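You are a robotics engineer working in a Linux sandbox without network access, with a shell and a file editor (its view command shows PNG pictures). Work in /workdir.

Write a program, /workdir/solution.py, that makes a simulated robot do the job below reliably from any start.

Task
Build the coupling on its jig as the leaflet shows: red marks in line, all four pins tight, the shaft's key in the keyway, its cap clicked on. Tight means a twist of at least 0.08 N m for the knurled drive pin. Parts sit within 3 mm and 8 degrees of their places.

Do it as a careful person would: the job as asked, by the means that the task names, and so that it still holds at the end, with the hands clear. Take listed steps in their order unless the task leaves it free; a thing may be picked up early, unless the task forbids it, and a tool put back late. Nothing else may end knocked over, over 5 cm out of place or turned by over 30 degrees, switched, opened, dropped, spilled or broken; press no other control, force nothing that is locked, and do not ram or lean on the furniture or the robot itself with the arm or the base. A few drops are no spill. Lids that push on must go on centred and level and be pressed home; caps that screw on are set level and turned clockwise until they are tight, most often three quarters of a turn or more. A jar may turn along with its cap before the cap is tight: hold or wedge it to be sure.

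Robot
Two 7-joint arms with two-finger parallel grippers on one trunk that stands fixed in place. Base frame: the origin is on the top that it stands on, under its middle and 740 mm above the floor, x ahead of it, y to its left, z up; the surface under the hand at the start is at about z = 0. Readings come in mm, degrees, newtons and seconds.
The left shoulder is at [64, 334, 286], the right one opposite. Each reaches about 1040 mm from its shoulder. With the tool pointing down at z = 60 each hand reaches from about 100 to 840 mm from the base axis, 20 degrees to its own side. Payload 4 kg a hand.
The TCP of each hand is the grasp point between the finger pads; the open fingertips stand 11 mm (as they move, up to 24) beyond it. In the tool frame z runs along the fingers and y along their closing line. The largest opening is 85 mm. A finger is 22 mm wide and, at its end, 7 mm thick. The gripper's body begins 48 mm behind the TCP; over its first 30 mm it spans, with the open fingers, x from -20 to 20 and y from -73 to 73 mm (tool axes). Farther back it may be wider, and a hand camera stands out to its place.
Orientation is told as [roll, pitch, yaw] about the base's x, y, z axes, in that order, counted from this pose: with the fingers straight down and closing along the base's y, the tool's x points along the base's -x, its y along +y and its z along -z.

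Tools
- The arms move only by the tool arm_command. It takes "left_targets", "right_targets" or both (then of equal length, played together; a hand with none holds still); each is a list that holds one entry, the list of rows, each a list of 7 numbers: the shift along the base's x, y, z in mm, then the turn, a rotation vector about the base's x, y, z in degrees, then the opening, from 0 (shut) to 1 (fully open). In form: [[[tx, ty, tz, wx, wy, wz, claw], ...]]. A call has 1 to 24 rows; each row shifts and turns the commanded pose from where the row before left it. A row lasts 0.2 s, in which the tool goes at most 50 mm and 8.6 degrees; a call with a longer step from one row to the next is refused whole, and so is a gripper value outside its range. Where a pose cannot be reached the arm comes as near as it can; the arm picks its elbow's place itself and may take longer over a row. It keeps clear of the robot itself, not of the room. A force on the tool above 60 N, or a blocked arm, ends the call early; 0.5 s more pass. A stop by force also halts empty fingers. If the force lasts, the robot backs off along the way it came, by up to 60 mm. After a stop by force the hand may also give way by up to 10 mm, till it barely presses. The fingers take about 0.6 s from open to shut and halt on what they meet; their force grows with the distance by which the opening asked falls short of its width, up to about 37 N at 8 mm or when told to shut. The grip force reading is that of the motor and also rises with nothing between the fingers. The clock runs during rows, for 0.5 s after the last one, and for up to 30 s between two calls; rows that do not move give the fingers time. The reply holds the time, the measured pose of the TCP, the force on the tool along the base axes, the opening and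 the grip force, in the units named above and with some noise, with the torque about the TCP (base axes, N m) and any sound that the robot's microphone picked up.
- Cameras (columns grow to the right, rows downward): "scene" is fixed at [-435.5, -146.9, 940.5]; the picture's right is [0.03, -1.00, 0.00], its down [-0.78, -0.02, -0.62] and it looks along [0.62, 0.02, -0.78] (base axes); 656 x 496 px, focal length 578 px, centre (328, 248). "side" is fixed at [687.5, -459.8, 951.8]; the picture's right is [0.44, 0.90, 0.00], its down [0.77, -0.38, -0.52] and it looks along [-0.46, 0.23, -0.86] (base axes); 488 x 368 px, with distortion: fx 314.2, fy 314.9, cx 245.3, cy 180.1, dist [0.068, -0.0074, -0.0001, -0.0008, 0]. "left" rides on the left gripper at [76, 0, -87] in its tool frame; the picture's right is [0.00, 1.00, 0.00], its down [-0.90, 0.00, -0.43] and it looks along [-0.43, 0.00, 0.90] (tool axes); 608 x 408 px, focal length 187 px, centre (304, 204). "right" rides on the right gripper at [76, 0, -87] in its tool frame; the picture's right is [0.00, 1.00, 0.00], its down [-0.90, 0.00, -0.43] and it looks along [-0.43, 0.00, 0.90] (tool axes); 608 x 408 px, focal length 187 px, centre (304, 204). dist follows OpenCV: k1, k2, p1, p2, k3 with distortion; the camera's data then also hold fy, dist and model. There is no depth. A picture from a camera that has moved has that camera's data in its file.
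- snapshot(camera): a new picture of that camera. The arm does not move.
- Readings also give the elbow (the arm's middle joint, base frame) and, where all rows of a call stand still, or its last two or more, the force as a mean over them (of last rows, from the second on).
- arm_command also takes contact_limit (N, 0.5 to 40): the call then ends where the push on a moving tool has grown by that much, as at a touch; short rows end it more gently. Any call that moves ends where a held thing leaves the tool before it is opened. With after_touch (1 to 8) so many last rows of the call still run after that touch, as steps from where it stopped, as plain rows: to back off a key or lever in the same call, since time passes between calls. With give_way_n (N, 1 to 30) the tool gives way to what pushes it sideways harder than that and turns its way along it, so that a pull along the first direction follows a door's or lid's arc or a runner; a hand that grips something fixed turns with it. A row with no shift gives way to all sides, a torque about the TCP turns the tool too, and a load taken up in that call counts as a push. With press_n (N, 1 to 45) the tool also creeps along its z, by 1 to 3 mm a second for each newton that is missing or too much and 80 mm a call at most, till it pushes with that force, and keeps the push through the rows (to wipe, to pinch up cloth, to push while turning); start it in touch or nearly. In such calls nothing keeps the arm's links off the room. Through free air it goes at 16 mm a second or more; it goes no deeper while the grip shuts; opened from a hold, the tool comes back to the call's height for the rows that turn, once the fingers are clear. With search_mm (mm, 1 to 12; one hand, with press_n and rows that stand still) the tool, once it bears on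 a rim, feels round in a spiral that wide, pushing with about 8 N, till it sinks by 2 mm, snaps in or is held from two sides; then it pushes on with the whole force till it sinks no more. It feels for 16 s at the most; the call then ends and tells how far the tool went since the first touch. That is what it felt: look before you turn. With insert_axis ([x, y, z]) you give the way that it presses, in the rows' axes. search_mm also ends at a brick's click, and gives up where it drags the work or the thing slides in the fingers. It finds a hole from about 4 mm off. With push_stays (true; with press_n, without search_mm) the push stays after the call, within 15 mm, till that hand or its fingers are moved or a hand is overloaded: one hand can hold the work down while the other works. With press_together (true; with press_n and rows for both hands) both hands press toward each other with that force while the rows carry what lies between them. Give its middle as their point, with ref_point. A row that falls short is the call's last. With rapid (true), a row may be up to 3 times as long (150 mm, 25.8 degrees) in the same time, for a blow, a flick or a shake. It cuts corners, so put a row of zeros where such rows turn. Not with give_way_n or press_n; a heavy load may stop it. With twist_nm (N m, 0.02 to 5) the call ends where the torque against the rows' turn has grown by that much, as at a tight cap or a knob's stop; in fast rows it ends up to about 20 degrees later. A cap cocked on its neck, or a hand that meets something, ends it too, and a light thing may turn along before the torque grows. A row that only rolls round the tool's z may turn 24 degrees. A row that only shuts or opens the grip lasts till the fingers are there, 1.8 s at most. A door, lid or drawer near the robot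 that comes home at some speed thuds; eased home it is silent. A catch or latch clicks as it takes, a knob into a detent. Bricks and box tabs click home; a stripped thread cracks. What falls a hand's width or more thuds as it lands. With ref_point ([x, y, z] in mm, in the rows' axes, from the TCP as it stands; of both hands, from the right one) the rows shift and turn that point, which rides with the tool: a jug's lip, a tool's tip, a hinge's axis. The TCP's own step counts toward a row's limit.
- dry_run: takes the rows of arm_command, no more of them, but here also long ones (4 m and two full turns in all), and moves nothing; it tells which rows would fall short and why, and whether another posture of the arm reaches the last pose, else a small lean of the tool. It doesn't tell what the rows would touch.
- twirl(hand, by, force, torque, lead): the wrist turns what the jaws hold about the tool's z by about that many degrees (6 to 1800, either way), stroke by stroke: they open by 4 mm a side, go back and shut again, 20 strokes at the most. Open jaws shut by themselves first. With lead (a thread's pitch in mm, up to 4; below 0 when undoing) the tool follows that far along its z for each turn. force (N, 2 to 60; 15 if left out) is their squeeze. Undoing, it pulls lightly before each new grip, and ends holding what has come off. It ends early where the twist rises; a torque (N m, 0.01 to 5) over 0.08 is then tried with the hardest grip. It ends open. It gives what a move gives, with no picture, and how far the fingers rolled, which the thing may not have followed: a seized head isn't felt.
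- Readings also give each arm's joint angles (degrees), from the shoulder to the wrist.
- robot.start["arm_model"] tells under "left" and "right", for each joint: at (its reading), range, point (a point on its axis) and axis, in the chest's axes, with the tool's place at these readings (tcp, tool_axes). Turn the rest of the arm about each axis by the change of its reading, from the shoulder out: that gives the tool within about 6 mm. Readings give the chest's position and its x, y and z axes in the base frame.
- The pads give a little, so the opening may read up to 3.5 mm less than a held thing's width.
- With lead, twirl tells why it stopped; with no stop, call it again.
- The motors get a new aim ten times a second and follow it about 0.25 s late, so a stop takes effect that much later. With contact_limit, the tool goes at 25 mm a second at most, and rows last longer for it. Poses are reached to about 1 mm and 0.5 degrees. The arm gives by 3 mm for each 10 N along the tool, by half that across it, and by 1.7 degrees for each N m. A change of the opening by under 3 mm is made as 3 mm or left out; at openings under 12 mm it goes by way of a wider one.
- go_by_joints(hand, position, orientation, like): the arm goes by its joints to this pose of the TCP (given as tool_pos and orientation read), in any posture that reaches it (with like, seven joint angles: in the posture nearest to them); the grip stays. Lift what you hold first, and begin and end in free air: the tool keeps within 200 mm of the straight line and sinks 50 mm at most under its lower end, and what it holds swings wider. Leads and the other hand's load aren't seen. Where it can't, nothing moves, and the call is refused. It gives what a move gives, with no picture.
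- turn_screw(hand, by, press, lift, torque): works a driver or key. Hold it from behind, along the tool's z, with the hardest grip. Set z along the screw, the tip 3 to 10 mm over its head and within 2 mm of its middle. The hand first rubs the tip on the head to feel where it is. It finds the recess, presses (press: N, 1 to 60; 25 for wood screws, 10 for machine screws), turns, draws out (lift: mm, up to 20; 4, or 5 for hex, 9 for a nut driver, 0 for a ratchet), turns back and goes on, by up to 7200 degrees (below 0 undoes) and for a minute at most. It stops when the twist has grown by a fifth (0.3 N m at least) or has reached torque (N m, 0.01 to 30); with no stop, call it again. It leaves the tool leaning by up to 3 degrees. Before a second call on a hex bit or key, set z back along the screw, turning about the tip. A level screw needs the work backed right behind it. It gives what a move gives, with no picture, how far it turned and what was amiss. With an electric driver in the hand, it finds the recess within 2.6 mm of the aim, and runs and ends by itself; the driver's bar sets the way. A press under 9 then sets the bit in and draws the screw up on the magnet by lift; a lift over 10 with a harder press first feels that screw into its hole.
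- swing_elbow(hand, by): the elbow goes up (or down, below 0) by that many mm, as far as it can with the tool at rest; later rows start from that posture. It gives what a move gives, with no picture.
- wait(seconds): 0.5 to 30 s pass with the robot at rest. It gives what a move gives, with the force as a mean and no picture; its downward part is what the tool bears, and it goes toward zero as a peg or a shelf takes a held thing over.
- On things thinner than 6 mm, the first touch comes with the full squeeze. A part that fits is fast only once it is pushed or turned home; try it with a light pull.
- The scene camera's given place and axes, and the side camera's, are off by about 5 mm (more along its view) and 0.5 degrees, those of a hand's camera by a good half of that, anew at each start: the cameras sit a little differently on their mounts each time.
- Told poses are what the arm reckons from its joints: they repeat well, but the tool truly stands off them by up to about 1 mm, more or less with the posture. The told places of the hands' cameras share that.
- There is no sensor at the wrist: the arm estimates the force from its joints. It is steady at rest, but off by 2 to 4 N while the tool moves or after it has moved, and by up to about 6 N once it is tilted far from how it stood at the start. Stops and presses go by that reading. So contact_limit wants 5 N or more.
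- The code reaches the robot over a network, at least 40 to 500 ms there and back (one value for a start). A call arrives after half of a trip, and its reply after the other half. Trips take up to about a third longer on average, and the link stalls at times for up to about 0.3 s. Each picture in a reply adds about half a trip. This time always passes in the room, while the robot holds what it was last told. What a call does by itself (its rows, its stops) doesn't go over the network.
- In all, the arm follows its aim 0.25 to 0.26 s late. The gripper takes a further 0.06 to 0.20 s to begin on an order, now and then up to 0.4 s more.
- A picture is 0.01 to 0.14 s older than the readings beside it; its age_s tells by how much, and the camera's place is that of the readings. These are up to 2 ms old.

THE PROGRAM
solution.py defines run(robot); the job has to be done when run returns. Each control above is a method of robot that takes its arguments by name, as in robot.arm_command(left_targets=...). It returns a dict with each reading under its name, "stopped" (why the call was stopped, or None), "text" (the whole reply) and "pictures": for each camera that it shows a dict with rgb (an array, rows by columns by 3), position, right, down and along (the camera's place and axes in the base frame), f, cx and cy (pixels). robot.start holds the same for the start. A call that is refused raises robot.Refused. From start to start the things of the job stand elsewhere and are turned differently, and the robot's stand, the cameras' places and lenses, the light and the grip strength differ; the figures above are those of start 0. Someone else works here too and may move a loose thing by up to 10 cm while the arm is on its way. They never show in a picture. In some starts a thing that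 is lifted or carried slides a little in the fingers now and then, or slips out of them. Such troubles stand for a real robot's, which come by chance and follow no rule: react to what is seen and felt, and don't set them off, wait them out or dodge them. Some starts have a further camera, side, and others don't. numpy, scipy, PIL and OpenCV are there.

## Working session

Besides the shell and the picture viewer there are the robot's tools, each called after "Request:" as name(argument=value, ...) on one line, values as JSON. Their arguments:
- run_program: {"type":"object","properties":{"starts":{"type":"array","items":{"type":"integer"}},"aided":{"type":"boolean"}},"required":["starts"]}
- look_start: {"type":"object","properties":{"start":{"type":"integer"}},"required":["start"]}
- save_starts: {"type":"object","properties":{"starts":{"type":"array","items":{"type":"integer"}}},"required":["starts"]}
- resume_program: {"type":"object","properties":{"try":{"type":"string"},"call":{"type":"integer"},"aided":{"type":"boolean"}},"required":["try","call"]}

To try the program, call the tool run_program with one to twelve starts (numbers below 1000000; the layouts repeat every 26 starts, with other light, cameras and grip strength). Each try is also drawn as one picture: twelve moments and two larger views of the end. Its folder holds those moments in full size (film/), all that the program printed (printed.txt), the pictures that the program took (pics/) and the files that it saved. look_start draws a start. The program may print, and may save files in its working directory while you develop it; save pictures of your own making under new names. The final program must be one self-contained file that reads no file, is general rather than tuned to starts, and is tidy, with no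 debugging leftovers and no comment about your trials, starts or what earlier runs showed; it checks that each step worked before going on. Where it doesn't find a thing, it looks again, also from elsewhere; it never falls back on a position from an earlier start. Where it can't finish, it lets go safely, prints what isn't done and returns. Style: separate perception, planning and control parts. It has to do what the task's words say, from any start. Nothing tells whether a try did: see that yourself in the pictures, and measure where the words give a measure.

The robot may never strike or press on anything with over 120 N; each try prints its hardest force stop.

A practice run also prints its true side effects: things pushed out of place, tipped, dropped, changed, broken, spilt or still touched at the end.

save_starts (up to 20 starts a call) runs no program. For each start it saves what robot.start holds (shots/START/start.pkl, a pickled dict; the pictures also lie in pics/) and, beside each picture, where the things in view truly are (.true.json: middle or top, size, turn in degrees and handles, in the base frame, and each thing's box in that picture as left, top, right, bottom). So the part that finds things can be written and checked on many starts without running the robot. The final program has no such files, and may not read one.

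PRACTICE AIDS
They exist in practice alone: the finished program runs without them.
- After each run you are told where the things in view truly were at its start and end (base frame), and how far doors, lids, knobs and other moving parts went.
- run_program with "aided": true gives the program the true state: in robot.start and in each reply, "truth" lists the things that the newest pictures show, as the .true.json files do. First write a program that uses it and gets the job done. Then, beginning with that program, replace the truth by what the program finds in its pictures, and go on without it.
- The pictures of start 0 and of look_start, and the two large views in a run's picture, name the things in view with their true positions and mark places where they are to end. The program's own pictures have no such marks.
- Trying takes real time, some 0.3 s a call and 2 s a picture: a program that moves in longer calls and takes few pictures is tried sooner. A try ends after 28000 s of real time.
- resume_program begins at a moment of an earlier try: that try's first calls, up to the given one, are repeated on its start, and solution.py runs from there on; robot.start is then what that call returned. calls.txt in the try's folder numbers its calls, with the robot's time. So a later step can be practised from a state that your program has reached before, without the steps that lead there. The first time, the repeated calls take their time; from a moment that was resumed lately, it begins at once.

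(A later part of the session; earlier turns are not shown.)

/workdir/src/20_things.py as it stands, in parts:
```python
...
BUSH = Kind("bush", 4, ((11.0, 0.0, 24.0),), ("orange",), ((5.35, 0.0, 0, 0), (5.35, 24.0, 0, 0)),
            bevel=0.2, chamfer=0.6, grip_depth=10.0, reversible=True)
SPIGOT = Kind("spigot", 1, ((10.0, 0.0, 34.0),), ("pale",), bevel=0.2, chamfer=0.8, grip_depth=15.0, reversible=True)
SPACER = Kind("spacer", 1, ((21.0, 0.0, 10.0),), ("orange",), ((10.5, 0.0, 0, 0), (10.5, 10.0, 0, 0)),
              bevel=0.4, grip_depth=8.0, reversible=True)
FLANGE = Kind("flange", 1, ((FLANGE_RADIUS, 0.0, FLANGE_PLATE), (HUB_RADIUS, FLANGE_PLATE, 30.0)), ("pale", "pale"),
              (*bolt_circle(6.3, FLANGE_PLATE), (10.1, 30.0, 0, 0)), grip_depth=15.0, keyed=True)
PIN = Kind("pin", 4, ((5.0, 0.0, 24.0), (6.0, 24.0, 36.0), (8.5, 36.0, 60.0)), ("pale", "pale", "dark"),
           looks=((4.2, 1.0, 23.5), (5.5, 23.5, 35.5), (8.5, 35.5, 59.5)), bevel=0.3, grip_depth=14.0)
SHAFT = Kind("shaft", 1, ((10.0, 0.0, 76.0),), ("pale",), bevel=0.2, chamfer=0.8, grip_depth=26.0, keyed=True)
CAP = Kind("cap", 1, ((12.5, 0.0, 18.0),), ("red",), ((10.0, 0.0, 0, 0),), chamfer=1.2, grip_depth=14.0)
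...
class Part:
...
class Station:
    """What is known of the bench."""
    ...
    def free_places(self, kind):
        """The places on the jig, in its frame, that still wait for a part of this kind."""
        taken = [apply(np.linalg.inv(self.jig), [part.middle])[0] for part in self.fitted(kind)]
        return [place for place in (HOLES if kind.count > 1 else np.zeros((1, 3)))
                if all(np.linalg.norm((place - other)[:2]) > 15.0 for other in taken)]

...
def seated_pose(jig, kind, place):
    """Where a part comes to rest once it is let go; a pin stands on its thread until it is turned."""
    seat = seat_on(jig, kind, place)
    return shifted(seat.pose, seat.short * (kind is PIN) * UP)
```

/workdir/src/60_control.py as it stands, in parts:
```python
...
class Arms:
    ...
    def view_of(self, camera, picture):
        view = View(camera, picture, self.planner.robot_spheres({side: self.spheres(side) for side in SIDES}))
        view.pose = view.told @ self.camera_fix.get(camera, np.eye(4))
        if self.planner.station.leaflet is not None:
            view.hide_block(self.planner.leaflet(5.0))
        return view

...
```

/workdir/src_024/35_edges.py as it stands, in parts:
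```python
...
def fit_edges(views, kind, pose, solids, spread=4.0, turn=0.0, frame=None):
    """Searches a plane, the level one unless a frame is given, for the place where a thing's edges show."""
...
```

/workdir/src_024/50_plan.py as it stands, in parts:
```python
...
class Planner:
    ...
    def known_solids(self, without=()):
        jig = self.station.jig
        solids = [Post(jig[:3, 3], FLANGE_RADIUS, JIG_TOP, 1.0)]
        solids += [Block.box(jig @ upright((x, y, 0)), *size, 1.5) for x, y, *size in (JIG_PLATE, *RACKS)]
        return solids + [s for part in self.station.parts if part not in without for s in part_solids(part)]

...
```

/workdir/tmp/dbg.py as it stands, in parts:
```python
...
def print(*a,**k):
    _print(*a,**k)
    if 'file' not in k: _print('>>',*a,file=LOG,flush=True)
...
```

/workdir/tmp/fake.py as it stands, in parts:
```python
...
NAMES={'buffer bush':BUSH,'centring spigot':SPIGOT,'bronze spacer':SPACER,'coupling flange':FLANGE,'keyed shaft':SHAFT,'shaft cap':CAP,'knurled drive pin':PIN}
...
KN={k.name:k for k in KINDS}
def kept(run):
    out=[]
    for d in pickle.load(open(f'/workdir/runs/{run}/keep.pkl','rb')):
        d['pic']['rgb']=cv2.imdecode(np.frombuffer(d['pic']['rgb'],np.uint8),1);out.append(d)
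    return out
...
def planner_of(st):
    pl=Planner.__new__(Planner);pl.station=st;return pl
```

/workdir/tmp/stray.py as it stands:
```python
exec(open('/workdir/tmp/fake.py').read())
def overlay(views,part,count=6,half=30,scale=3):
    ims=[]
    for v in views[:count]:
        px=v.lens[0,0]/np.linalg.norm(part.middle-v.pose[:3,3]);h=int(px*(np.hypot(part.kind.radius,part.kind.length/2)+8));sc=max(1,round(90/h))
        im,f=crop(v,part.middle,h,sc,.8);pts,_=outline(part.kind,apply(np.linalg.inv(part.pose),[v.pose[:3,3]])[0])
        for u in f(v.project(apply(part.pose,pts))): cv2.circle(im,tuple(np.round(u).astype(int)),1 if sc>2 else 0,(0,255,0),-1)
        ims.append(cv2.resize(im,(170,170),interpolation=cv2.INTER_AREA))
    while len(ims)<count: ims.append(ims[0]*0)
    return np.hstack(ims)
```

```bash
cd /workdir && awk '/STEP put in the shaft/,/did not click/' runs/030_start43/log.txt | cut -c1-220 | grep -v "look_from" | head -70; cat > tmp/t45.py <<'EOF'
exec(open('/workdir/tmp/stray.py').read())
import collections
D=collections.defaultdict(list)
for run in sorted(glob.glob('runs/030_*')):
    K=[d for d in kept(run.split('/')[1]) if 'post' in d];groups=[]
    for d in K:
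        if d['post'][2]=='round' and groups and groups[-1][-1]['post'][2]=='round': groups[-1].append(d)
        else: groups.append([d])
    for g in groups:
        name,pose,how=g[0]['post'];kind=KN[name];V=[view_of(d)[0] for d in g];st=view_of(g[0])[1]
        st.parts=[p for p in st.parts if np.linalg.norm(p.pose[:3,3]-pose[:3,3])>3 or p.kind is not kind];S=planner_of(st).known_solids()
        def rec(tag,kind,pose):
            D[kind.name,how,tag].append((fit_edges(V,kind,pose,S,1.0)[0],run[-2:],g[0]['n']))
        ok=any(np.linalg.norm(t['centre']-Part(kind,pose).middle)<4 for t in g[0]['truth'] if NAMES.get(t['name']) is kind)
        rec(ok,kind,pose)
        st2=Station(st.jig,parts=st.parts+[Part(kind,pose,True)]);S=planner_of(st2).known_solids()
        nxt=kind if st2.free_places(kind) else {BUSH:SPIGOT,SPIGOT:SPACER,SPACER:FLANGE,FLANGE:PIN,PIN:SHAFT,SHAFT:CAP,CAP:None}[kind]
        if nxt:
            for pl in st2.free_places(nxt): rec('neg',nxt,seated_pose(st.jig,nxt,pl))
for k in sorted(D,key=str):
    a=sorted(D[k]);print(k,len(a),[(round(float(s),2),r,n) for s,r,n in (a[:2] if k[2] is True else a[-2:])],'median %.2f'%a[len(a)//2][0])
EOF
python tmp/t45.py
```

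```text
STEP put in the shaft, key in the keyway after call 667
   668 2173.4 <genexpr> go_by r  [322.3, 199.2, 134.5] [1.2, 1.2, -1.7] 26.0 
   669 look right confirm
     refine shaft 0.47 err [0.1 1.5 0. ] tilt 0/0 yaw -74
     refine shaft 0.42 err [-0.2  1.6  0. ] tilt 0/0 yaw -74
     refine shaft 0.13 err [ 14.2 -99.6   0. ] tilt 0/0 yaw -74
     refine shaft 0.15 err [  -3.9 -105.9    0. ] tilt 0/0 yaw -74
     refine shaft 0.16 err [ -7.1 -62.8   0. ] tilt 0/0 yaw -74
   670 2177.6 <genexpr> go_by r  [312.3, 230.2, 135.2] [5.2, 0.6, -1.9] 26.5 
   671 look right confirm
     refine shaft 0.77 err [-0.6  1.8  0. ] tilt 0/0 yaw -74
   672 2182.2 <genexpr> go_by r  [273.0, 235.8, 134.8] [4.3, -1.3, -0.5] 26.0 
   673 look right confirm
     refine shaft 0.49 err [0.1 2.3 0. ] tilt 0/0 yaw -74
     refine shaft 0.54 err [0.1 2.4 0. ] tilt 0/0 yaw -74
     refine shaft 0.15 err [-108.    32.1    0. ] tilt 0/0 yaw -74
   674 2187.1 <genexpr> go_by r  [258.7, 200.5, 134.5] [3.1, 1.1, -1.2] 26.0 
   675 look right confirm
     refine shaft 0.63 err [0.1 1.5 0. ] tilt 0/0 yaw -74
   676 2201.2 <genexpr> go_by r  [290.2, 174.7, 134.5] [1.2, 1.3, -1.0] 26.0 
   677 look right confirm
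     refine shaft 0.58 err [0.4 1.6 0. ] tilt 0/0 yaw -74
TRANSFER shaft [290.4 207.6  38. ] right  0 0 20.0 40.0 1.4 [66.7 45.7  0.  69.9  0.  64.4 29.3] [ 73.   29.3   0.   89.4   0.   61.3 -80.7]
   678 2205.1 set_opening arm_c r  [290.3, 174.7, 134.6] [3.1, 1.4, 0.2] 40.3 
   679 2214.6 <genexpr> go_by r  [290.3, 207.8, 134.5] [3.0, 0.2, -1.0] 39.9 
   680 look right confirm
     refine shaft 0.68 err [-0.3  1.6  0. ] tilt 0/0 yaw 3
   681 2216.5 move arm_c r  [289.6, 206.9, 104.4] [2.8, 0.0, -0.7] 39.9 
   682 2217.8 move arm_c r  [289.6, 208.6, 104.7] [3.0, 0.2, -1.5] 39.9 
   683 2220.3 move arm_c r {'contact_limit': 7.0} [289.5, 207.2, 73.7] [1.9, 2.4, -0.9] 39.9 
   684 2221.6 move arm_c r  [290.0, 207.9, 74.7] [1.2, -0.5, -1.3] 39.9 
   685 2223.1 set_opening arm_c r  [290.1, 207.9, 74.7] [1.3, -0.3, -1.1] 19.5 
   686 2230.2 move arm_c r  [290.3, 207.6, 94.7] [3.3, 2.0, -3.9] 19.5 
   687 2235.7 <genexpr> go_by r  [359.6, 122.6, 95.9] [1.4, 2.3, 1.0] 19.9 
   688 2237.2 <genexpr> go_by r  [257.3, 136.5, 192.7] [1.3, -0.6, -4.9] 19.9 
   689 2238.4 <genexpr> go_by r  [202.8, 127.8, 193.1] [4.2, 0.2, -2.7] 19.9 
   690 2239.3 <genexpr> go_by r  [200.1, 130.7, 192.4] [4.5, 1.9, -2.4] 19.9 
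   691 look right see_coupling
     in hand err [-14.1  -0.4  18.7] tilt 0/24 yaw 10 base [199.6 131. ] 177.8
   692 2241.0 move arm_c r {'contact_limit': 7.0} [199.8, 130.7, 191.9] [3.6, 0.6, -4.3] 19.9 ['stopped in row 3 (right hand): the force on the tool changed by as much as was asked; the ']
   693 2242.6 move arm_c r {'contact_limit': 11.0} [198.8, 131.5, 190.2] [1.5, 1.0, -5.3] 19.5 ['stopped in row 4 (right hand): the force on the tool changed by as much as was asked; the ']
   694 2265.9 insert arm_c r {'press_n': 9.0, 'insert_axis': [0, 0, -1], 'search_mm': 5.0} [203.2, 135.7, 134.3] [0.0, 4.0, 2.9] 19.5 ['the right tool went since the first touch: [2.0, 5.4, -6.9]']
   695 2268.0 set_opening arm_c r  [203.1, 135.6, 134.2] [1.7, 3.0, -3.3] 28.3 
   696 2269.7 move arm_c r  [203.3, 134.5, 181.4] [1.8, 0.8, -3.2] 28.3 
   697 look right postfit
   698 2272.5 <genexpr> go_by r  [228.4, 130.9, 262.8] [2.8, -0.9, -2.6] 28.3 
   700 2277.5 <genexpr> go_by r  [200.1, 159.1, 262.4] [2.6, 0.1, -2.6] 28.3 
   702 2282.6 <genexpr> go_by r  [171.6, 130.2, 262.1] [3.9, 0.9, -2.7] 28.3 
   704 2296.1 <genexpr> go_by r  [200.2, 102.3, 262.7] [2.8, 1.6, -1.6] 28.3 
STEP click on the cap after call 705
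TRANSFER cap [58.  70.5  9. ] right stage -24 -24 25.0 45.0 4.9 [ 74.1  51.2 -25.8  80.6  15.1  76.2 -19.5] [51.3 44.9  0.  97.9 -6.4 60.7 -9.5]
   706 2300.1 set_opening arm_c r  [200.3, 102.2, 262.6] [3.0, 1.6, -1.5] 45.1 
   707 2307.8 <genexpr> go_by r  [62.0, 100.7, 85.5] [3.2, 0.7, -1.4] 45.1 
   708 look right confirm
     refine cap 0.69 err [0.1 0.8 0. ] tilt 0/0
   709 2309.7 move arm_c r  [59.0, 89.9, 57.9] [3.8, -0.3, -2.1] 45.1 
   710 2312.1 move arm_c r {'contact_limit': 7.0} [58.6, 77.5, 30.4] [4.2, 0.0, -1.3] 45.1 
   711 2313.3 move arm_c r  [58.0, 78.6, 30.4] [4.0, -1.4, -3.8] 45.1 
   712 2314.9 set_opening arm_c r  [57.9, 78.5, 30.4] [4.1, -1.3, -3.7] 24.8 
   713 2329.2 move arm_c r  [57.7, 78.2, 51.2] [4.0, 0.3, -1.4] 24.8 
   714 2330.7 <genexpr> go_by r  [59.8, 84.4, 143.0] [2.5, -2.7, -3.0] 24.8 
   715 2332.8 <genexpr> go_by r  [355.0, -38.0, 142.4] [4.1, -0.1, -3.2] 24.8 
   716 2334.8 <genexpr> go_by r  [263.5, -25.7, 50.2] [2.5, 2.0, -0.1] 24.8 
   717 2336.3 move arm_c r {'contact_limit': 7.0} [265.0, -26.1, 42.7] [2.3, 0.1, -0.6] 24.8 
   718 2338.8 move arm_c r {'contact_limit': 6.0} [263.9, -26.1, 30.5] [2.7, -0.6, -2.4] 24.8 
   719 2340.1 set_opening arm_c r  [264.0, -26.1, 30.4] [2.3, -0.5, -2.6] 34.0 
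   720 2341.8 move arm_c r  [280.3, -13.2, 75.8] [4.4, 1.0, -2.8] 34.0 
TRANSFER cap [259.4 -29.6   9. ] right  0 0 25.0 45.0 1.3 [ 56.3  26.8   0.  120.3   0.   32.9 -63.8] [  73.    28.8    0.    88.7    0.    62.6 -125.7]
   721 2344.7 set_opening arm_c r  [280.2, -13.3, 75.6] [4.3, 1.0, -2.8] 45.1 
   722 2348.2 <genexpr> go_by r  [259.2, -29.9, 88.3] [3.3, 2.1, -3.4] 45.1 
('bush', 'one', 'neg') 36 [(0.71, '46', 114), (0.73, '43', 101)] median 0.35
('bush', 'one', True) 24 [(0.59, '43', 186), (0.62, '39', 119)] median 0.71
('bush', 'round', 'neg') 24 [(0.35, '48', 120), (0.38, '48', 168)] median 0.29
('bush', 'round', True) 12 [(0.51, '48', 120), (0.56, '48', 168)] median 0.63
('cap', 'one', 'neg') 6 [(0.39, '48', 692), (0.41, '33', 616)] median 0.37
('cap', 'one', True) 5 [(0.67, '29', 791), (0.73, '33', 644)] median 0.75
('cap', 'round', 'neg') 6 [(0.29, '46', 605), (0.31, '29', 763)] median 0.26
('flange', 'one', 'neg') 6 [(0.2, '48', 270), (0.21, '29', 195)] median 0.20
('flange', 'one', True) 6 [(0.64, '48', 299), (0.65, '43', 304)] median 0.66
('flange', 'round', 'neg') 6 [(0.17, '33', 229), (0.19, '48', 272)] median 0.16
('pin', 'one', 'neg') 60 [(0.55, '39', 242), (0.56, '33', 305)] median 0.21
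('pin', 'one', True) 24 [(0.24, '39', 270), (0.27, '48', 355)] median 0.53
('pin', 'round', 'neg') 24 [(0.24, '48', 329), (0.27, '48', 399)] median 0.18
('pin', 'round', True) 12 [(0.48, '48', 329), (0.49, '46', 243)] median 0.59
('shaft', 'one', 'neg') 6 [(0.28, '48', 444), (0.67, '29', 406)] median 0.05
('shaft', 'one', False) 1 [(0.21, '43', 697)] median 0.21
('shaft', 'one', True) 5 [(0.37, '29', 761), (0.49, '39', 557)] median 0.74
('shaft', 'round', False) 1 [(0.14, '43', 699)] median 0.14
('shaft', 'round', True) 5 [(0.51, '48', 694), (0.55, '33', 618)] median 0.56
('spacer', 'one', 'neg') 6 [(0.11, '39', 164), (0.16, '29', 168)] median 0.07
('spacer', 'one', True) 6 [(0.59, '48', 270), (0.66, '43', 273)] median 0.67
('spacer', 'round', 'neg') 6 [(0.09, '29', 170), (0.1, '39', 166)] median 0.09
('spacer', 'round', True) 6 [(0.7, '43', 275), (0.7, '48', 272)] median 0.71
('spigot', 'one', 'neg') 6 [(0.43, '48', 195), (0.71, '29', 146)] median 0.31
('spigot', 'one', True) 6 [(0.44, '39', 164), (0.44, '29', 168)] median 0.62
('spigot', 'round', True) 6 [(0.41, '43', 207), (0.46, '39', 166)] median 0.47
```

```bash
cd /workdir && ls && wc -l src/* && cat src/80_job.py
```

```text
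build.sh
pics
res.sh
runs
shots
solution.py
src
src_018
src_020
src_024
start0
tmp
util.py
     6 src/00_doc.py
    93 src/10_geometry.py
   157 src/20_things.py
   213 src/30_vision.py
   142 src/35_edges.py
   123 src/36_parts.py
   172 src/37_strays.py
   188 src/40_arm.py
   204 src/50_plan.py
   130 src/52_path.py
   252 src/55_grasp.py
   128 src/60_control.py
   222 src/70_look.py
   298 src/80_job.py
  2328 total


class Hands:
    """The handling of one part at a time: picking it up, fitting it, and putting it back if that fails."""

    TIGHTENING_TORQUE = 0.15
    THREAD_TURN = 900.0  # a pin turns at least so far before it is home
    STROKES = (60.0, 24.0)  # the shorter one is for tight spots
    TWIRL_TIPS = JIG_TOP + 42.2  # the fingertips' height on a pin's head: just above the hub

    def __init__(self, arms, eyes):
        self.arms, self.eyes, self.planner, self.station = arms, eyes, arms.planner, arms.planner.station

    # ---- picking up

    def aim_at(self, transfer):
        """Brings the hand near the part and looks. Gives the pose to grasp it from, or None if it has moved."""
        part, planned = transfer.part, Part(transfer.part.kind, transfer.start)
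        self.arms.set_opening(transfer.side, transfer.opening)
        self.arms.travel(transfer.side, transfer.pick.joints)
        self.eyes.confirm(transfer.side, part)
        if np.linalg.norm(part.middle - planned.middle) > 4.0 or np.linalg.norm(turn_between(planned.pose, part.pose)) > 8.0:
            return None
        return part.pose @ np.linalg.inv(planned.pose) @ transfer.pick.poses[3]

    def grasp(self, transfer, grasp):
        """Takes hold of the part; gives its pose in the hand, where the jaws have centred it."""
        arms, side, part = self.arms, transfer.side, transfer.part
        arms.move(side, backed_off(grasp, 30.0))
        arms.settle(side, backed_off(grasp, 30.0))
        if arms.feel_toward(side, grasp) < 2.5:
            arms.settle(side, grasp)
            arms.set_opening(side, 0.0)
            if self.holding(transfer):
                hold = np.linalg.inv(arms.pose(side)) @ part.pose
                return shifted(hold, (0.0, -apply(np.linalg.inv(arms.pose(side)), [grasp[:3, 3]])[0, 1], 0.0))
            arms.set_opening(side, transfer.opening)
        arms.move(side, backed_off(grasp, LOOK_DISTANCE))
        if not part.at_rest:
            self.station.lost.append(part)
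        raise Trouble(f"the hand did not get hold of the {part.kind.name}")

    def holding(self, transfer):
        return -3.5 < self.arms.width(transfer.side) - transfer.width < 2.5

    def keep(self, transfer):
        if not self.holding(transfer):
            raise Trouble(f"the {transfer.part.kind.name} slipped in the fingers")

    # ---- putting down

    def let_go(self, transfer):
        arms, side = self.arms, transfer.side
        arms.set_opening(side, min(arms.width(side), transfer.width + 3.0) + RELEASE_PLAY)
        arms.load[side] = np.zeros((0, 4))
        arms.move(side, backed_off(arms.pose(side), 50.0))

    def set_down(self, transfer, target):
        arms, side = self.arms, transfer.side
        arms.feel_toward(side, shifted(target, 12.0 * UP))
        arms.feel_toward(side, shifted(target, -0.5 * UP), 10.0, 6.0)
        if arms.width(side) < 4.0:
            raise Trouble(f"the {transfer.part.kind.name} slipped out of the hand")
        self.let_go(transfer)

    def insert(self, transfer, target):
        """Lowers the part into its seat, feeling for the hole if it meets the rim."""
        arms, side, seat = self.arms, transfer.side, transfer.seat
        depth = seat.entry - seat.short
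        above = shifted(target, (depth + 4.0) * UP)

        def height():
            self.keep(transfer)
            return arms.pose(side)[2, 3] - target[2, 3]

        if arms.feel_toward(side, above) < 2.5:
            arms.settle(side, above)
            self.keep(transfer)
            arms.feel_toward(side, shifted(target, -0.7 * UP), 10.0, 6.0)
        for _ in range(2):
            if height() > 2.5:
                arms.rows(side, np.zeros((8, 6)), press_n=9.0, insert_axis=[0, 0, -1], search_mm=5.0)
        if height() > min(depth / 2, 8.0):
            arms.move(side, shifted(arms.pose(side), (depth + HOVER_HEIGHT - height()) * UP), 40.0)
            raise Trouble(f"the {transfer.part.kind.name} did not go in")

    def click_on(self, side):
        """Presses the cap, which sits on the shaft, until it is heard to snap."""
        arms, start = self.arms, self.arms.pose(side)
        for depth in (5.0, 8.0, 11.0, None):
            if any("snap" in sound for sound in arms.sounds):
                push = max(arms.reading[f"{side}_wrist_force"][2] - 3.0, 0.0)
                arms.move(side, shifted(arms.pose(side), 0.3 * push * UP), 10.0)
                return
            if depth:
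                arms.move(side, shifted(start, -depth * UP), 5.0, contact_limit=32.0)
        arms.move(side, shifted(start, (SEATS[CAP][1] + HOVER_HEIGHT) * UP), 40.0)
        raise Trouble("the cap did not click")

    def fit(self, transfer, hold, place):
        """Puts the held part, which hovers over its seat, into it."""
        arms, side, part = self.arms, transfer.side, transfer.part
        base = self.eyes.see_coupling(side)
        seat = seat_on(base, part.kind, place)
        axes = base[:3, :3] @ self.station.jig[:3, :3].T @ transfer.place.poses[2][:3, :3]
        arms.sounds.clear()
        self.insert(transfer, make_pose(seat.pose[:3, 3] + seat.short * UP - axes @ hold[:3, 3], axes))
        if part.kind is CAP:
            self.click_on(side)
        self.let_go(transfer)
        part.pose = seated_pose(base, part.kind, place)
        part.fitted = part.kind is not FLANGE or self.eyes.marks_in_line([arms.look(side)], part)

    # ---- whole moves

    def carry_out(self, transfer, place=None):
        """Takes a part to a spot on the bench, or to that place on the jig."""
        arms, side, part = self.arms, transfer.side, transfer.part
        grasp = self.aim_at(transfer)
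        if grasp is None:
            return
        hold = self.grasp(transfer, grasp)
        self.station.parts.remove(part)
        arms.load[side] = part_spheres(part.kind, hold)
        lifted = shifted(grasp, transfer.pick.poses[5][:3, 3] - transfer.pick.poses[4][:3, 3])
        posture, _ = self.planner.models[side].follow(self.planner.joints[side], lifted)
        path = arms.find_way(side, posture, transfer.place.joints)
        if path is None:
            self.let_go(transfer)
            self.station.parts.append(part)
            raise Trouble(f"no clear way to carry the {part.kind.name}")
        try:
            arms.move(side, lifted)
            self.keep(transfer)
            arms.travel(side, transfer.place.joints, path)
            self.keep(transfer)
            if transfer.seat.on_bench:
                self.set_down(transfer, transfer.place.poses[2])
                part.pose = transfer.end
            else:
                self.fit(transfer, hold, place)
        except Trouble:
            self.take_back(transfer, hold, posture, grasp)
            raise
        self.station.parts.append(part)

    def take_back(self, transfer, hold, posture, grasp):
        """After a mishap: puts the part back where it was picked up, or else notes where it left the hand."""
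        arms, side, part = self.arms, transfer.side, transfer.part
        arms.call("wait", seconds=0.5)
        if arms.width(side) > 4.0:
            with suppress(Trouble):
                arms.travel(side, posture)
                self.set_down(transfer, grasp)
                self.station.parts.append(part)
                return
        if arms.width(side) > 4.0:
            lowest = (apply(arms.pose(side), arms.spheres(side)[:, :3])[:, 2] - arms.spheres(side)[:, 3]).min()
            arms.feel_toward(side, shifted(arms.pose(side), -lowest * UP))
        self.station.lost.append(Part(part.kind, arms.pose(side) @ hold))
        self.let_go(transfer)

    def stance_at(self, pin, stroke):
        """The best way for an arm to take a pin's head from above with room to roll by a stroke, or None."""
        width = 2 * PIN.radius
        grips = tool_pose((*pin.pose[:2, 3], self.TWIRL_TIPS + fingertip_reach(width)), np.arange(0.0, 360.0, 7.5))
        hand = hand_spheres(width + 10.0)
        swept = np.vstack([np.column_stack([hand[:, :3] @ turn.T, hand[:, 3]])
                           for turn in spin(2, np.linspace(-10.0, stroke + 5.0, 6))])
        poses = np.stack([backed_off(grips, 50.0), grips], 1)
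        ways = [way for side in SIDES for way in self.planner.reach(side, poses, [hand, swept], [])]
        return min(ways, key=lambda way: way.cost + (way.joints[6] / 100) ** 2, default=None)

    def tighten(self, pin):
        """Turns a pin that stands in its hole until it is tight."""
        arms, width = self.arms, 2 * PIN.radius
        for stroke in self.STROKES:
            way = self.stance_at(pin, stroke)
            if way:
                break
        else:
            raise Trouble("a pin is out of reach")
        side = way.side
        arms.set_opening(side, width + 10.0)
        arms.travel(side, way.joints)
        flange = Post(self.station.jig[:3, 3], FLANGE_RADIUS, JIG_TOP + 21.0, 0.0)
        share, pose = fit_edges([arms.look(side)], PIN, pin.pose, [flange], 3.0)
        if share > 0.3:
            pin.pose = pose
        tight = self.screw_in(side, pin, make_pose((*pin.pose[:2, 3], way.poses[1][2, 3]), way.poses[1][:3, :3]), stroke)
        arms.set_opening(side, width + 10.0)
        arms.move(side, backed_off(arms.pose(side), 50.0))
        if not tight:
            raise Trouble("a pin did not come tight")
        pin.pose = shifted(pin.pose, -SEATS[PIN][2] * UP)

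    def screw_in(self, side, pin, grip, stroke):
        """Twirls a pin; tells whether its thread has run out and the twist reaches the torque on grip after grip."""
        arms, stops = self.arms, 0
        for _ in range(int(2400 / stroke)):
            if arms.feel_toward(side, grip) > 2.5:
                break
            reading = arms.call("twirl", hand=side, by=stroke, force=15, torque=self.TIGHTENING_TORQUE)
            pin.turned += reading["fingers rolled"]
            if reading["stopped"] and "torque" not in reading["stopped"]:
                break
            stops = stops + 1 if reading["stopped"] else 0
            if stops >= (2 if pin.turned > self.THREAD_TURN else 5):
                return True
        return False


class Job:
    """The leaflet's steps in their order, each tried again after a fresh look if it goes wrong."""

    ATTEMPTS = 6

    def __init__(self, robot):
        self.station = Station()
        self.planner = Planner(robot.start, self.station)
        self.transfers = TransferPlanner(self.planner)
        self.arms = Arms(robot, self.planner)
        self.eyes = Eyes(self.arms)
        self.hands = Hands(self.arms, self.eyes)
        self.steps = [("find the jig", self.find_jig),
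                      ("find the parts", self.eyes.take_stock),
                      ("make room", self.make_room),
                      *((f"put in bush {k}", self.fit, BUSH, k) for k in (1, 2, 3, 4)),
                      ("put in the spigot", self.fit, SPIGOT),
                      ("put on the spacer", self.fit, SPACER),
                      ("put on the flange, red marks in line", self.fit, FLANGE),
                      *((f"put in pin {k}", self.fit, PIN, k) for k in (1, 2, 3, 4)),
                      *((f"tighten pin {k}", self.tighten, k) for k in (1, 2, 3, 4)),
                      ("put in the shaft, key in the keyway", self.fit, SHAFT),
                      ("click on the cap", self.fit, CAP)]

    def find_jig(self):
        self.eyes.find_station()
        self.planner.choose_rest()

    def make_room(self):
        """Brings into the open what is propped up, or what the hands could not get at beside the finished coupling."""
        for kind in (PIN, SHAFT, CAP) * 2:
            self.eyes.find_lost()
            for part in [p for p in self.station.loose(kind) if not p.at_rest or self.transfers.hemmed_in(p)]:
                seat = seat_on(self.station.jig, kind, self.station.free_places(kind)[0])
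                transfer = self.transfers.choose([part], seat, lambda _: False)
                if transfer:
                    with suppress(Trouble):
                        self.hands.carry_out(transfer)

    def fit(self, kind, number=1):
        """Goes on until so many parts of a kind are on the jig."""
        station = self.station
        for _ in range(12):
            self.eyes.find_lost()
            if len(station.fitted(kind)) >= number:
                return
            if kind in (PIN, SHAFT, CAP):
                self.fit(FLANGE)
            parts, place = station.loose(kind), station.free_places(kind)[0]
            if not parts:
                station.lost.append(Part(kind, station.jig))
                raise Trouble(f"no {kind.name} is in sight")
            known = kind is not SHAFT or not parts[0].at_rest or self.eyes.study_key(parts[0])
            transfer = self.transfers.choose(parts, seat_on(station.jig, kind, place), lambda part: known and part.at_rest)
            if transfer is None:
                station.lost.append(parts[0])
                raise Trouble(f"no way to bring a {kind.name} to its place")
            try:
                self.hands.carry_out(transfer, place)
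            except Trouble:
                self.transfers.failed_grasps.append(transfer.pick.poses[3])
                raise
        raise Trouble(f"the {kind.name} did not get to its place")

    def tighten(self, number):
        self.hands.tighten(self.station.fitted(PIN)[number - 1])

    def attempt(self, name, action, *arguments):
        for _ in range(self.ATTEMPTS):
            try:
                action(*arguments)
                return True
            except (Trouble, self.arms.robot.Refused) as trouble:
                print(f"{name}: {trouble}")
        return False

    def run(self):
        while self.steps and self.attempt(*self.steps[0]):
            self.steps.pop(0)
        for side in sorted(self.planner.rest, key=self.arms.resting.__contains__):
            self.attempt(f"clear the {side} hand", self.arms.rest, side)
        print("Not done: " + "; ".join(step[0] for step in self.steps) if self.steps else "The coupling is built.")


def run(robot):
    Job(robot).run()
```

```bash
cd /workdir && cat src/70_look.py src/60_control.py
```

```text
class Eyes:
    """Carries the hand cameras about and keeps what is known of the station up to date."""

    SURVEYS = (grid([-110, 130], [-400, -140, 120, 380], [0]), grid([-190, 10, 210], [-520, -260, 0, 260, 520], [0]))
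    SURVEY_AIM = (35, 0, 230)

    def __init__(self, arms):
        self.arms, self.planner, self.station = arms, arms.planner, arms.planner.station
        self.jig_as_seen = {}

    def find_station(self):
        """Finds the jig, the leaflet and the wall; the hands turn to look about if that is needed."""
        arms, station = self.arms, self.station
        views = [arms.view_of(camera, picture) for camera, picture in arms.reading["pictures"].items()]
        sweeps = {side: 80.0 * np.sign(self.planner.joints[side][6] * self.planner.models[side].signs[6]) for side in SIDES}
        for least, rise in ((0.45, 40.0), (0.45, 0.0), (0.25, 0.0), (0.25, None)):
            jig_score, jig = find_jig(views)
            leaflet_score, leaflet = find_leaflet(views, jig)
            if min(jig_score, leaflet_score) > least:
                station.jig, station.leaflet, station.wall = jig, leaflet, find_back_wall(views, jig)
                return
            for side in SIDES if rise is not None else ():
                arms.move(side, shifted(arms.pose(side), rise * UP))
                pose = arms.pose(side)
                arms.move(side, make_pose(pose[:3, 3], spin(2, sweeps[side]) @ pose[:3, :3]))
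                views.append(arms.look(side))
        raise Trouble("the jig was not found")

    def viewpoint(self, target, aim, sides=SIDES, heading=None, lean=0.0):
        ways = [self.planner.viewpoint(side, target, aim, self.arms.spheres(side), heading, lean) for side in sides]
        return min(filter(None, ways), key=lambda way: way.cost, default=None)

    def look_from(self, way):
        self.arms.travel(way.side, way.joints)
        return self.arms.look(way.side)

    def calibrate(self, side):
        """Finds how the hand camera truly sits, by looking at the jig from all round."""
        top, views = self.station.jig[:3, 3] + JIG_TOP * UP, []
        heading = azimuth_of(top - self.planner.models[side].base)
        for turn, distance, lean in ((-135, 85, 0), (-45, 85, 0), (0, 85, 45), (0, 220, 0), (45, 85, 0), (135, 85, 0), (135, 85, -30)):
            way = self.viewpoint(top, (0, 0, distance), [side], heading + turn, lean)
            if way:
                views.append(self.look_from(way))
        fix, jig, match = calibrate_camera(views, self.station.jig)
        if len(views) < 3 or match < 0.4:
            raise Trouble(f"the {side} camera did not make out the jig")
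        self.arms.camera_fix[side] = fix
        self.station.jig = self.jig_as_seen[side] = jig
        return views

    def survey(self, targets):
        """Both arms look over their share of these places."""
        shares, views = {side: [] for side in SIDES}, []
        for target in targets:
            way = self.viewpoint(target, self.SURVEY_AIM)
            if way:
                shares[way.side].append(target)
        for side in sorted(SIDES, key=lambda s: np.linalg.norm(self.planner.models[s].base - self.station.jig[:3, 3])):
            if side not in self.jig_as_seen:
                views += self.calibrate(side)
            while shares[side]:
                here = self.arms.pose(side)[:3, 3]
                shares[side].sort(key=lambda target: -np.linalg.norm(target - here))
                way = self.viewpoint(shares[side].pop(), self.SURVEY_AIM, [side])
                if way:
                    views.append(self.look_from(way))
        return views

    def take_stock(self):
        """Lists the loose parts, looking from more places if some are not seen at first."""
        station, views = self.station, []
        for targets in self.SURVEYS:
            views += self.survey(apply(station.jig, targets))
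            found = list_parts(views, station)
            if len(found) == sum(kind.count for kind in KINDS):
                break
        station.parts = [part for part in found if in_the_open(station, part)]
        for part in found:
            if not in_the_open(station, part) and not self.inspect(part.kind, part.middle):
                station.lost.append(part)
        for kind in KINDS:
            unseen = kind.count - sum(part.kind is kind for part in found)
            station.lost += [Part(kind, station.jig) for _ in range(unseen)]
        station.surveyed = True

    def look_round(self, target, distance):
        """Close views of a point from all sides, by one arm as far as it can."""
        views, sides = [], SIDES
        for heading in (0.0, 90.0, 180.0, 270.0):
            way = self.viewpoint(target, (0, 0, distance), sides, heading, -10.0)
            if way:
                views.append(self.look_from(way))
                sides = [way.side]
        return views

    def inspect(self, kind, place):
        """Looks closely for a part that lies about a place in any way, and lists it; tells whether it is there."""
        views = self.look_round(place * (1, 1, 0) + 12.0 * UP, 90.0 + kind.radius)
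        return (self.list_stray(views, kind, fit_stray, place * (1, 1, 0) + 26.0 * UP, (24.0, 24.0, 24.0))
                or kind in (SHAFT, SPIGOT) and self.list_stray(views, kind, fit_standing, place))

    def list_stray(self, views, kind, finder, *where):
        station, solids = self.station, self.planner.known_solids() + [FLOOR]
        sureness, part = finder(views, kind, *where, solids) if views else (0.0, None)
        if sureness < 0.2:
            return False
        if kind is SHAFT:
            turn_to_key(views, part, solids)
        if in_the_open(station, part):
            settle_stray(views, part, solids)
        station.parts.append(part)
        return True

    def list_seated(self, views, kind):
        """Lists a part that has dropped into a free seat of its own; tells whether there is one."""
        for place in self.station.free_places(kind) if views else ():
            part = Part(kind, seated_pose(self.jig_as_seen[views[0].name], kind, place))
            if shows_in_seat(views, part, self.planner.known_solids()):
                part.fitted = kind is not CAP and (kind is not FLANGE or self.marks_in_line(views, part))
                self.station.parts.append(part)
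                return True
        return False

    def search(self, lost):
        """Looks for a part near where it was last seen, on the coupling, and then all over the bench."""
        station, kind, views, tried = self.station, lost.kind, [], []
        last, top = lost.middle * (1, 1, 0), station.jig[:3, 3] + station.coupling_top() * UP
        close = self.look_round(top, 110.0) if np.linalg.norm((last - top)[:2]) < 150.0 else []
        if self.list_seated(close, kind):
            return True
        for half_size, targets in ((260.0, last + circle(90.0, 0.0, 4)), *((800.0, apply(station.jig, t)) for t in self.SURVEYS)):
            views += [hide_listed(view, station) for view in self.survey(targets)]
            for spot in unexplained_spots(views, station, kind, last, half_size) if views else ():
                if all(np.linalg.norm(spot - other) > 15.0 for other in tried):
                    tried.append(spot)
                    if self.inspect(kind, spot):
                        return True
            level = station.jig[:3, 3] + (JIG_TOP + (SEATS[FLANGE][0] + FLANGE.length) * (kind is SHAFT)) * UP
            if kind in (SPIGOT, SHAFT) and self.list_stray(close, kind, fit_on_metal, level):
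                return True
            if self.list_stray(close, kind, fit_stray, top, (60.0, 60.0, 36.0)):
                return True
            close = []
        return False

    def find_lost(self):
        station = self.station
        while station.lost:
            station.parts = [part for part in station.parts if part is not station.lost[0]]
            station.surveyed = False
            found = self.search(station.lost[0])
            station.surveyed = True
            print(f"The {station.lost.pop(0).kind.name} was {'found again' if found else 'not found'}.")

    def confirm(self, side, part):
        """Sets a loose part's pose by a close look, which it gives."""
        station, view, solids = self.station, self.arms.look(side), self.planner.bench_solids([part])
        seen = Part(part.kind, part.pose)
        share = refine_part([view], seen, solids)
        if share < 0.55 and not part.at_rest and shows_colours(view, part):
            return view
        if share < 0.55:
            others = [other for other in station.parts if other is not part]
            for _, near in find_parts([view], station, part.middle, 130, 1.5, [part.kind], 0.25):
                if in_the_open(station, near) and not any(overlap(near, other) for other in others):
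                    near_share = refine_part([view], near, solids)
                    if near_share > share + 0.1:
                        share, seen = near_share, near
        if share < 0.36:
            station.lost.append(part)
            raise Trouble(f"the {part.kind.name} is not where it was")
        part.pose = seen.pose
        return view

    def study_key(self, shaft):
        """Walks round the standing shaft until its key faces the camera; tells whether the key was seen."""
        heading, seen = None, False
        for _ in range(8):
            way = self.viewpoint(shaft.middle - 24.0 * UP, (0, 0, 125), heading=heading, lean=-15.0)
            if way is None:
                break
            self.arms.travel(way.side, way.joints)
            view = self.confirm(way.side, shaft)
            camera = azimuth_of(view.pose[:3, 3] - shaft.middle)
            if turn_to_key([view], shaft, self.planner.bench_solids([shaft])):
                heading = azimuth_of(shaft.pose[:3, 0])
                if seen or abs(wrap(camera - heading)) < 30.0:
                    return True
                seen = True
            elif seen:
                break
            else:
                heading = (camera if heading is None else heading) + 70.0
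        return seen

    def marks_in_line(self, views, flange):
        """Sets the seated flange's turn by its red mark and its holes; tells whether it is in line with the jig's mark."""
        marked = Part(FLANGE, flange.pose)
        if turn_to_mark(views, marked) > 0.3:
            flange.pose = marked.pose
        refine_part(views, flange, [])
        return abs(wrap(azimuth_of(flange.pose[:3, 0]) - azimuth_of(self.station.jig[:3, 0]))) < 4.0

    def see_coupling(self, side):
        """The jig's frame as this arm's camera finds it now; once the flange is on, its holes are what counts."""
        view = self.arms.look(side)
        solids = [solid for part in self.station.fitted() if part.kind is not FLANGE for solid in part_solids(part, 0.5)]
        jig = self.jig_as_seen[side]
        for flange in self.station.fitted(FLANGE):
            guess = upright((*jig[:2, 3], flange.pose[2, 3]), azimuth_of(flange.pose[:3, 0]))
            share, pose = fit_edges([view], FLANGE, guess, solids, 2.0, 15.0)
            if share < 0.3:
                self.station.lost.append(flange)
                raise Trouble("the flange does not seem to sit as it did")
            flange.pose = pose if share > 0.4 else guess
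            return shifted(flange.pose, -flange.pose[2, 3] * UP)
        share, pose = fit_edges([view], JIG, jig, solids, 2.0, 2.5)
        self.jig_as_seen[side] = pose if share > 0.4 else jig
        return self.jig_as_seen[side]


# ======================================================================================
# Control
# ======================================================================================

class Trouble(Exception):
    """A step did not go as planned."""


class Arms:
    """Moves the arms, keeps their last readings and takes pictures."""

    def __init__(self, robot, planner):
        self.robot, self.planner = robot, planner
        self.reading = robot.start
        self.opening = {side: FULL_OPENING for side in SIDES}
        self.load = {side: np.zeros((0, 4)) for side in SIDES}
        self.resting = set()
        self.sounds = []
        self.camera_fix = {side: np.eye(4) for side in SIDES}

    def call(self, control, **arguments):
        self.reading = getattr(self.robot, control)(**arguments)
        self.sounds += [line for line in self.reading["text"].splitlines() if line.startswith("heard")]
        for side in SIDES:
            self.planner.joints[side] = np.array(self.reading[f"{side}_joint angles"], float)
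        return self.reading

    def pose(self, side):
        axes = Rotation.from_euler("xyz", self.reading[f"{side}_orientation"], degrees=True).as_matrix()
        return make_pose(self.reading[f"{side}_tool_pos"], axes @ TOOL_DOWN)

    def width(self, side):
        return self.reading[f"{side}_grip_width"]

    def spheres(self, side):
        return np.vstack([hand_spheres(self.width(side)), self.load[side]])

    def view_of(self, camera, picture):
        view = View(camera, picture, self.planner.robot_spheres({side: self.spheres(side) for side in SIDES}))
        view.pose = view.told @ self.camera_fix.get(camera, np.eye(4))
        if self.planner.station.leaflet is not None:
            view.hide_block(self.planner.leaflet(5.0))
        return view

    def look(self, camera):
        return self.view_of(camera, self.robot.snapshot(camera=camera)["pictures"][camera])

    def rows(self, side, steps, **options):
        """Plays steps of (shift, turn); tells why they were stopped, if they were."""
        claw = self.opening[side] / FULL_OPENING
        rows = [[*map(float, step), claw] for step in steps]
        for first in range(0, len(rows), 24):
            if self.call("arm_command", **{f"{side}_targets": [rows[first:first + 24]]}, **options)["stopped"]:
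                break
        return self.reading["stopped"]

    def move(self, side, target, speed=100.0, **options):
        """A straight move that starts and ends gently."""
        pose = self.pose(side)
        step = np.concatenate([target[:3, 3] - pose[:3, 3], turn_between(pose, target)])
        count = int(max(np.linalg.norm(step[:3]) / (0.2 * speed), np.linalg.norm(step[3:]) / 5.0)) + 2
        shares = np.linspace(0, 1, count + 1)
        shares = np.diff(shares - 0.5 * np.sin(2 * np.pi * shares) / (2 * np.pi))
        return self.rows(side, [*(shares[:, None] * step), np.zeros(6)], **options)

    def settle(self, side, target):
        """Takes out what is left between the tool and a pose that it has just gone to."""
        pose = self.pose(side)
        shift, turn = target[:3, 3] - pose[:3, 3], turn_between(pose, target)
        if np.linalg.norm(shift) > 0.6 or np.linalg.norm(turn) > 0.5:
            self.move(side, target, 25.0)

    def feel_toward(self, side, target, speed=25.0, limit=7.0):
        """Goes toward a pose until something is touched; tells how far short of it the tool is.

        The force reading drifts while the arm moves, so a first stop is tried once more, a little harder."""
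        for force in (limit, limit + 4.0):
            self.move(side, target, speed, contact_limit=force)
            short = np.linalg.norm(target[:3, 3] - self.pose(side)[:3, 3])
            if short < 2.5 or self.width(side) < 2.0:
                break
        return short

    def set_opening(self, side, opening):
        self.opening[side] = float(np.clip(opening, 0.0, FULL_OPENING))
        self.rows(side, np.zeros((2, 6)))

    def find_way(self, side, start, goal):
        """The postures that lead from one to another with the most clearance to be had, or None."""
        hand, load = hand_spheres(self.width(side)), self.load[side]
        searches = (PathSearch(self.planner, side, start, goal, hand, load, clearance).find()
                    for clearance in ((9.0, 4.0) if len(load) else (20.0, 10.0, 4.0)))
        return next((path for path in searches if path is not None), None)

    def travel(self, side, goal, path=None):
        """Takes the arm through free air to a posture, the other arm having made room."""
        self.rest(other_side(side))
        self.resting.discard(side)
        self._travel_alone(side, goal, path)

    def rest(self, side):
        if side not in self.resting:
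            self._travel_alone(side, self.planner.rest[side])
            self.resting.add(side)

    def _travel_alone(self, side, goal, path=None):
        for _ in range(3):
            path = path or self.find_way(side, self.planner.joints[side], goal)
            if path is not None and all(self._swing(side, joints) for joints in path):
                return
            path = None
        raise Trouble(f"no clear way for the {side} arm")

    def _swing(self, side, joints, halvings=3):
        """One straight joint move, taken in halves where the robot refuses it whole."""
        pose = self.planner.models[side].forward(joints)
        angles = Rotation.from_matrix(pose[:3, :3] @ TOOL_DOWN).as_euler("xyz", degrees=True)
        try:
            self.call("go_by_joints", hand=side, position=pose[:3, 3].tolist(), orientation=angles.tolist(),
                      like=joints.tolist())
        except self.robot.Refused:
            middle = (self.planner.joints[side] + joints) / 2
            return halvings > 0 and all(self._swing(side, goal, halvings - 1) for goal in (middle, joints))
        if self.reading["stopped"]:
            raise Trouble(f"the {side} arm was stopped on its way: {self.reading['stopped']}")
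        return True
```

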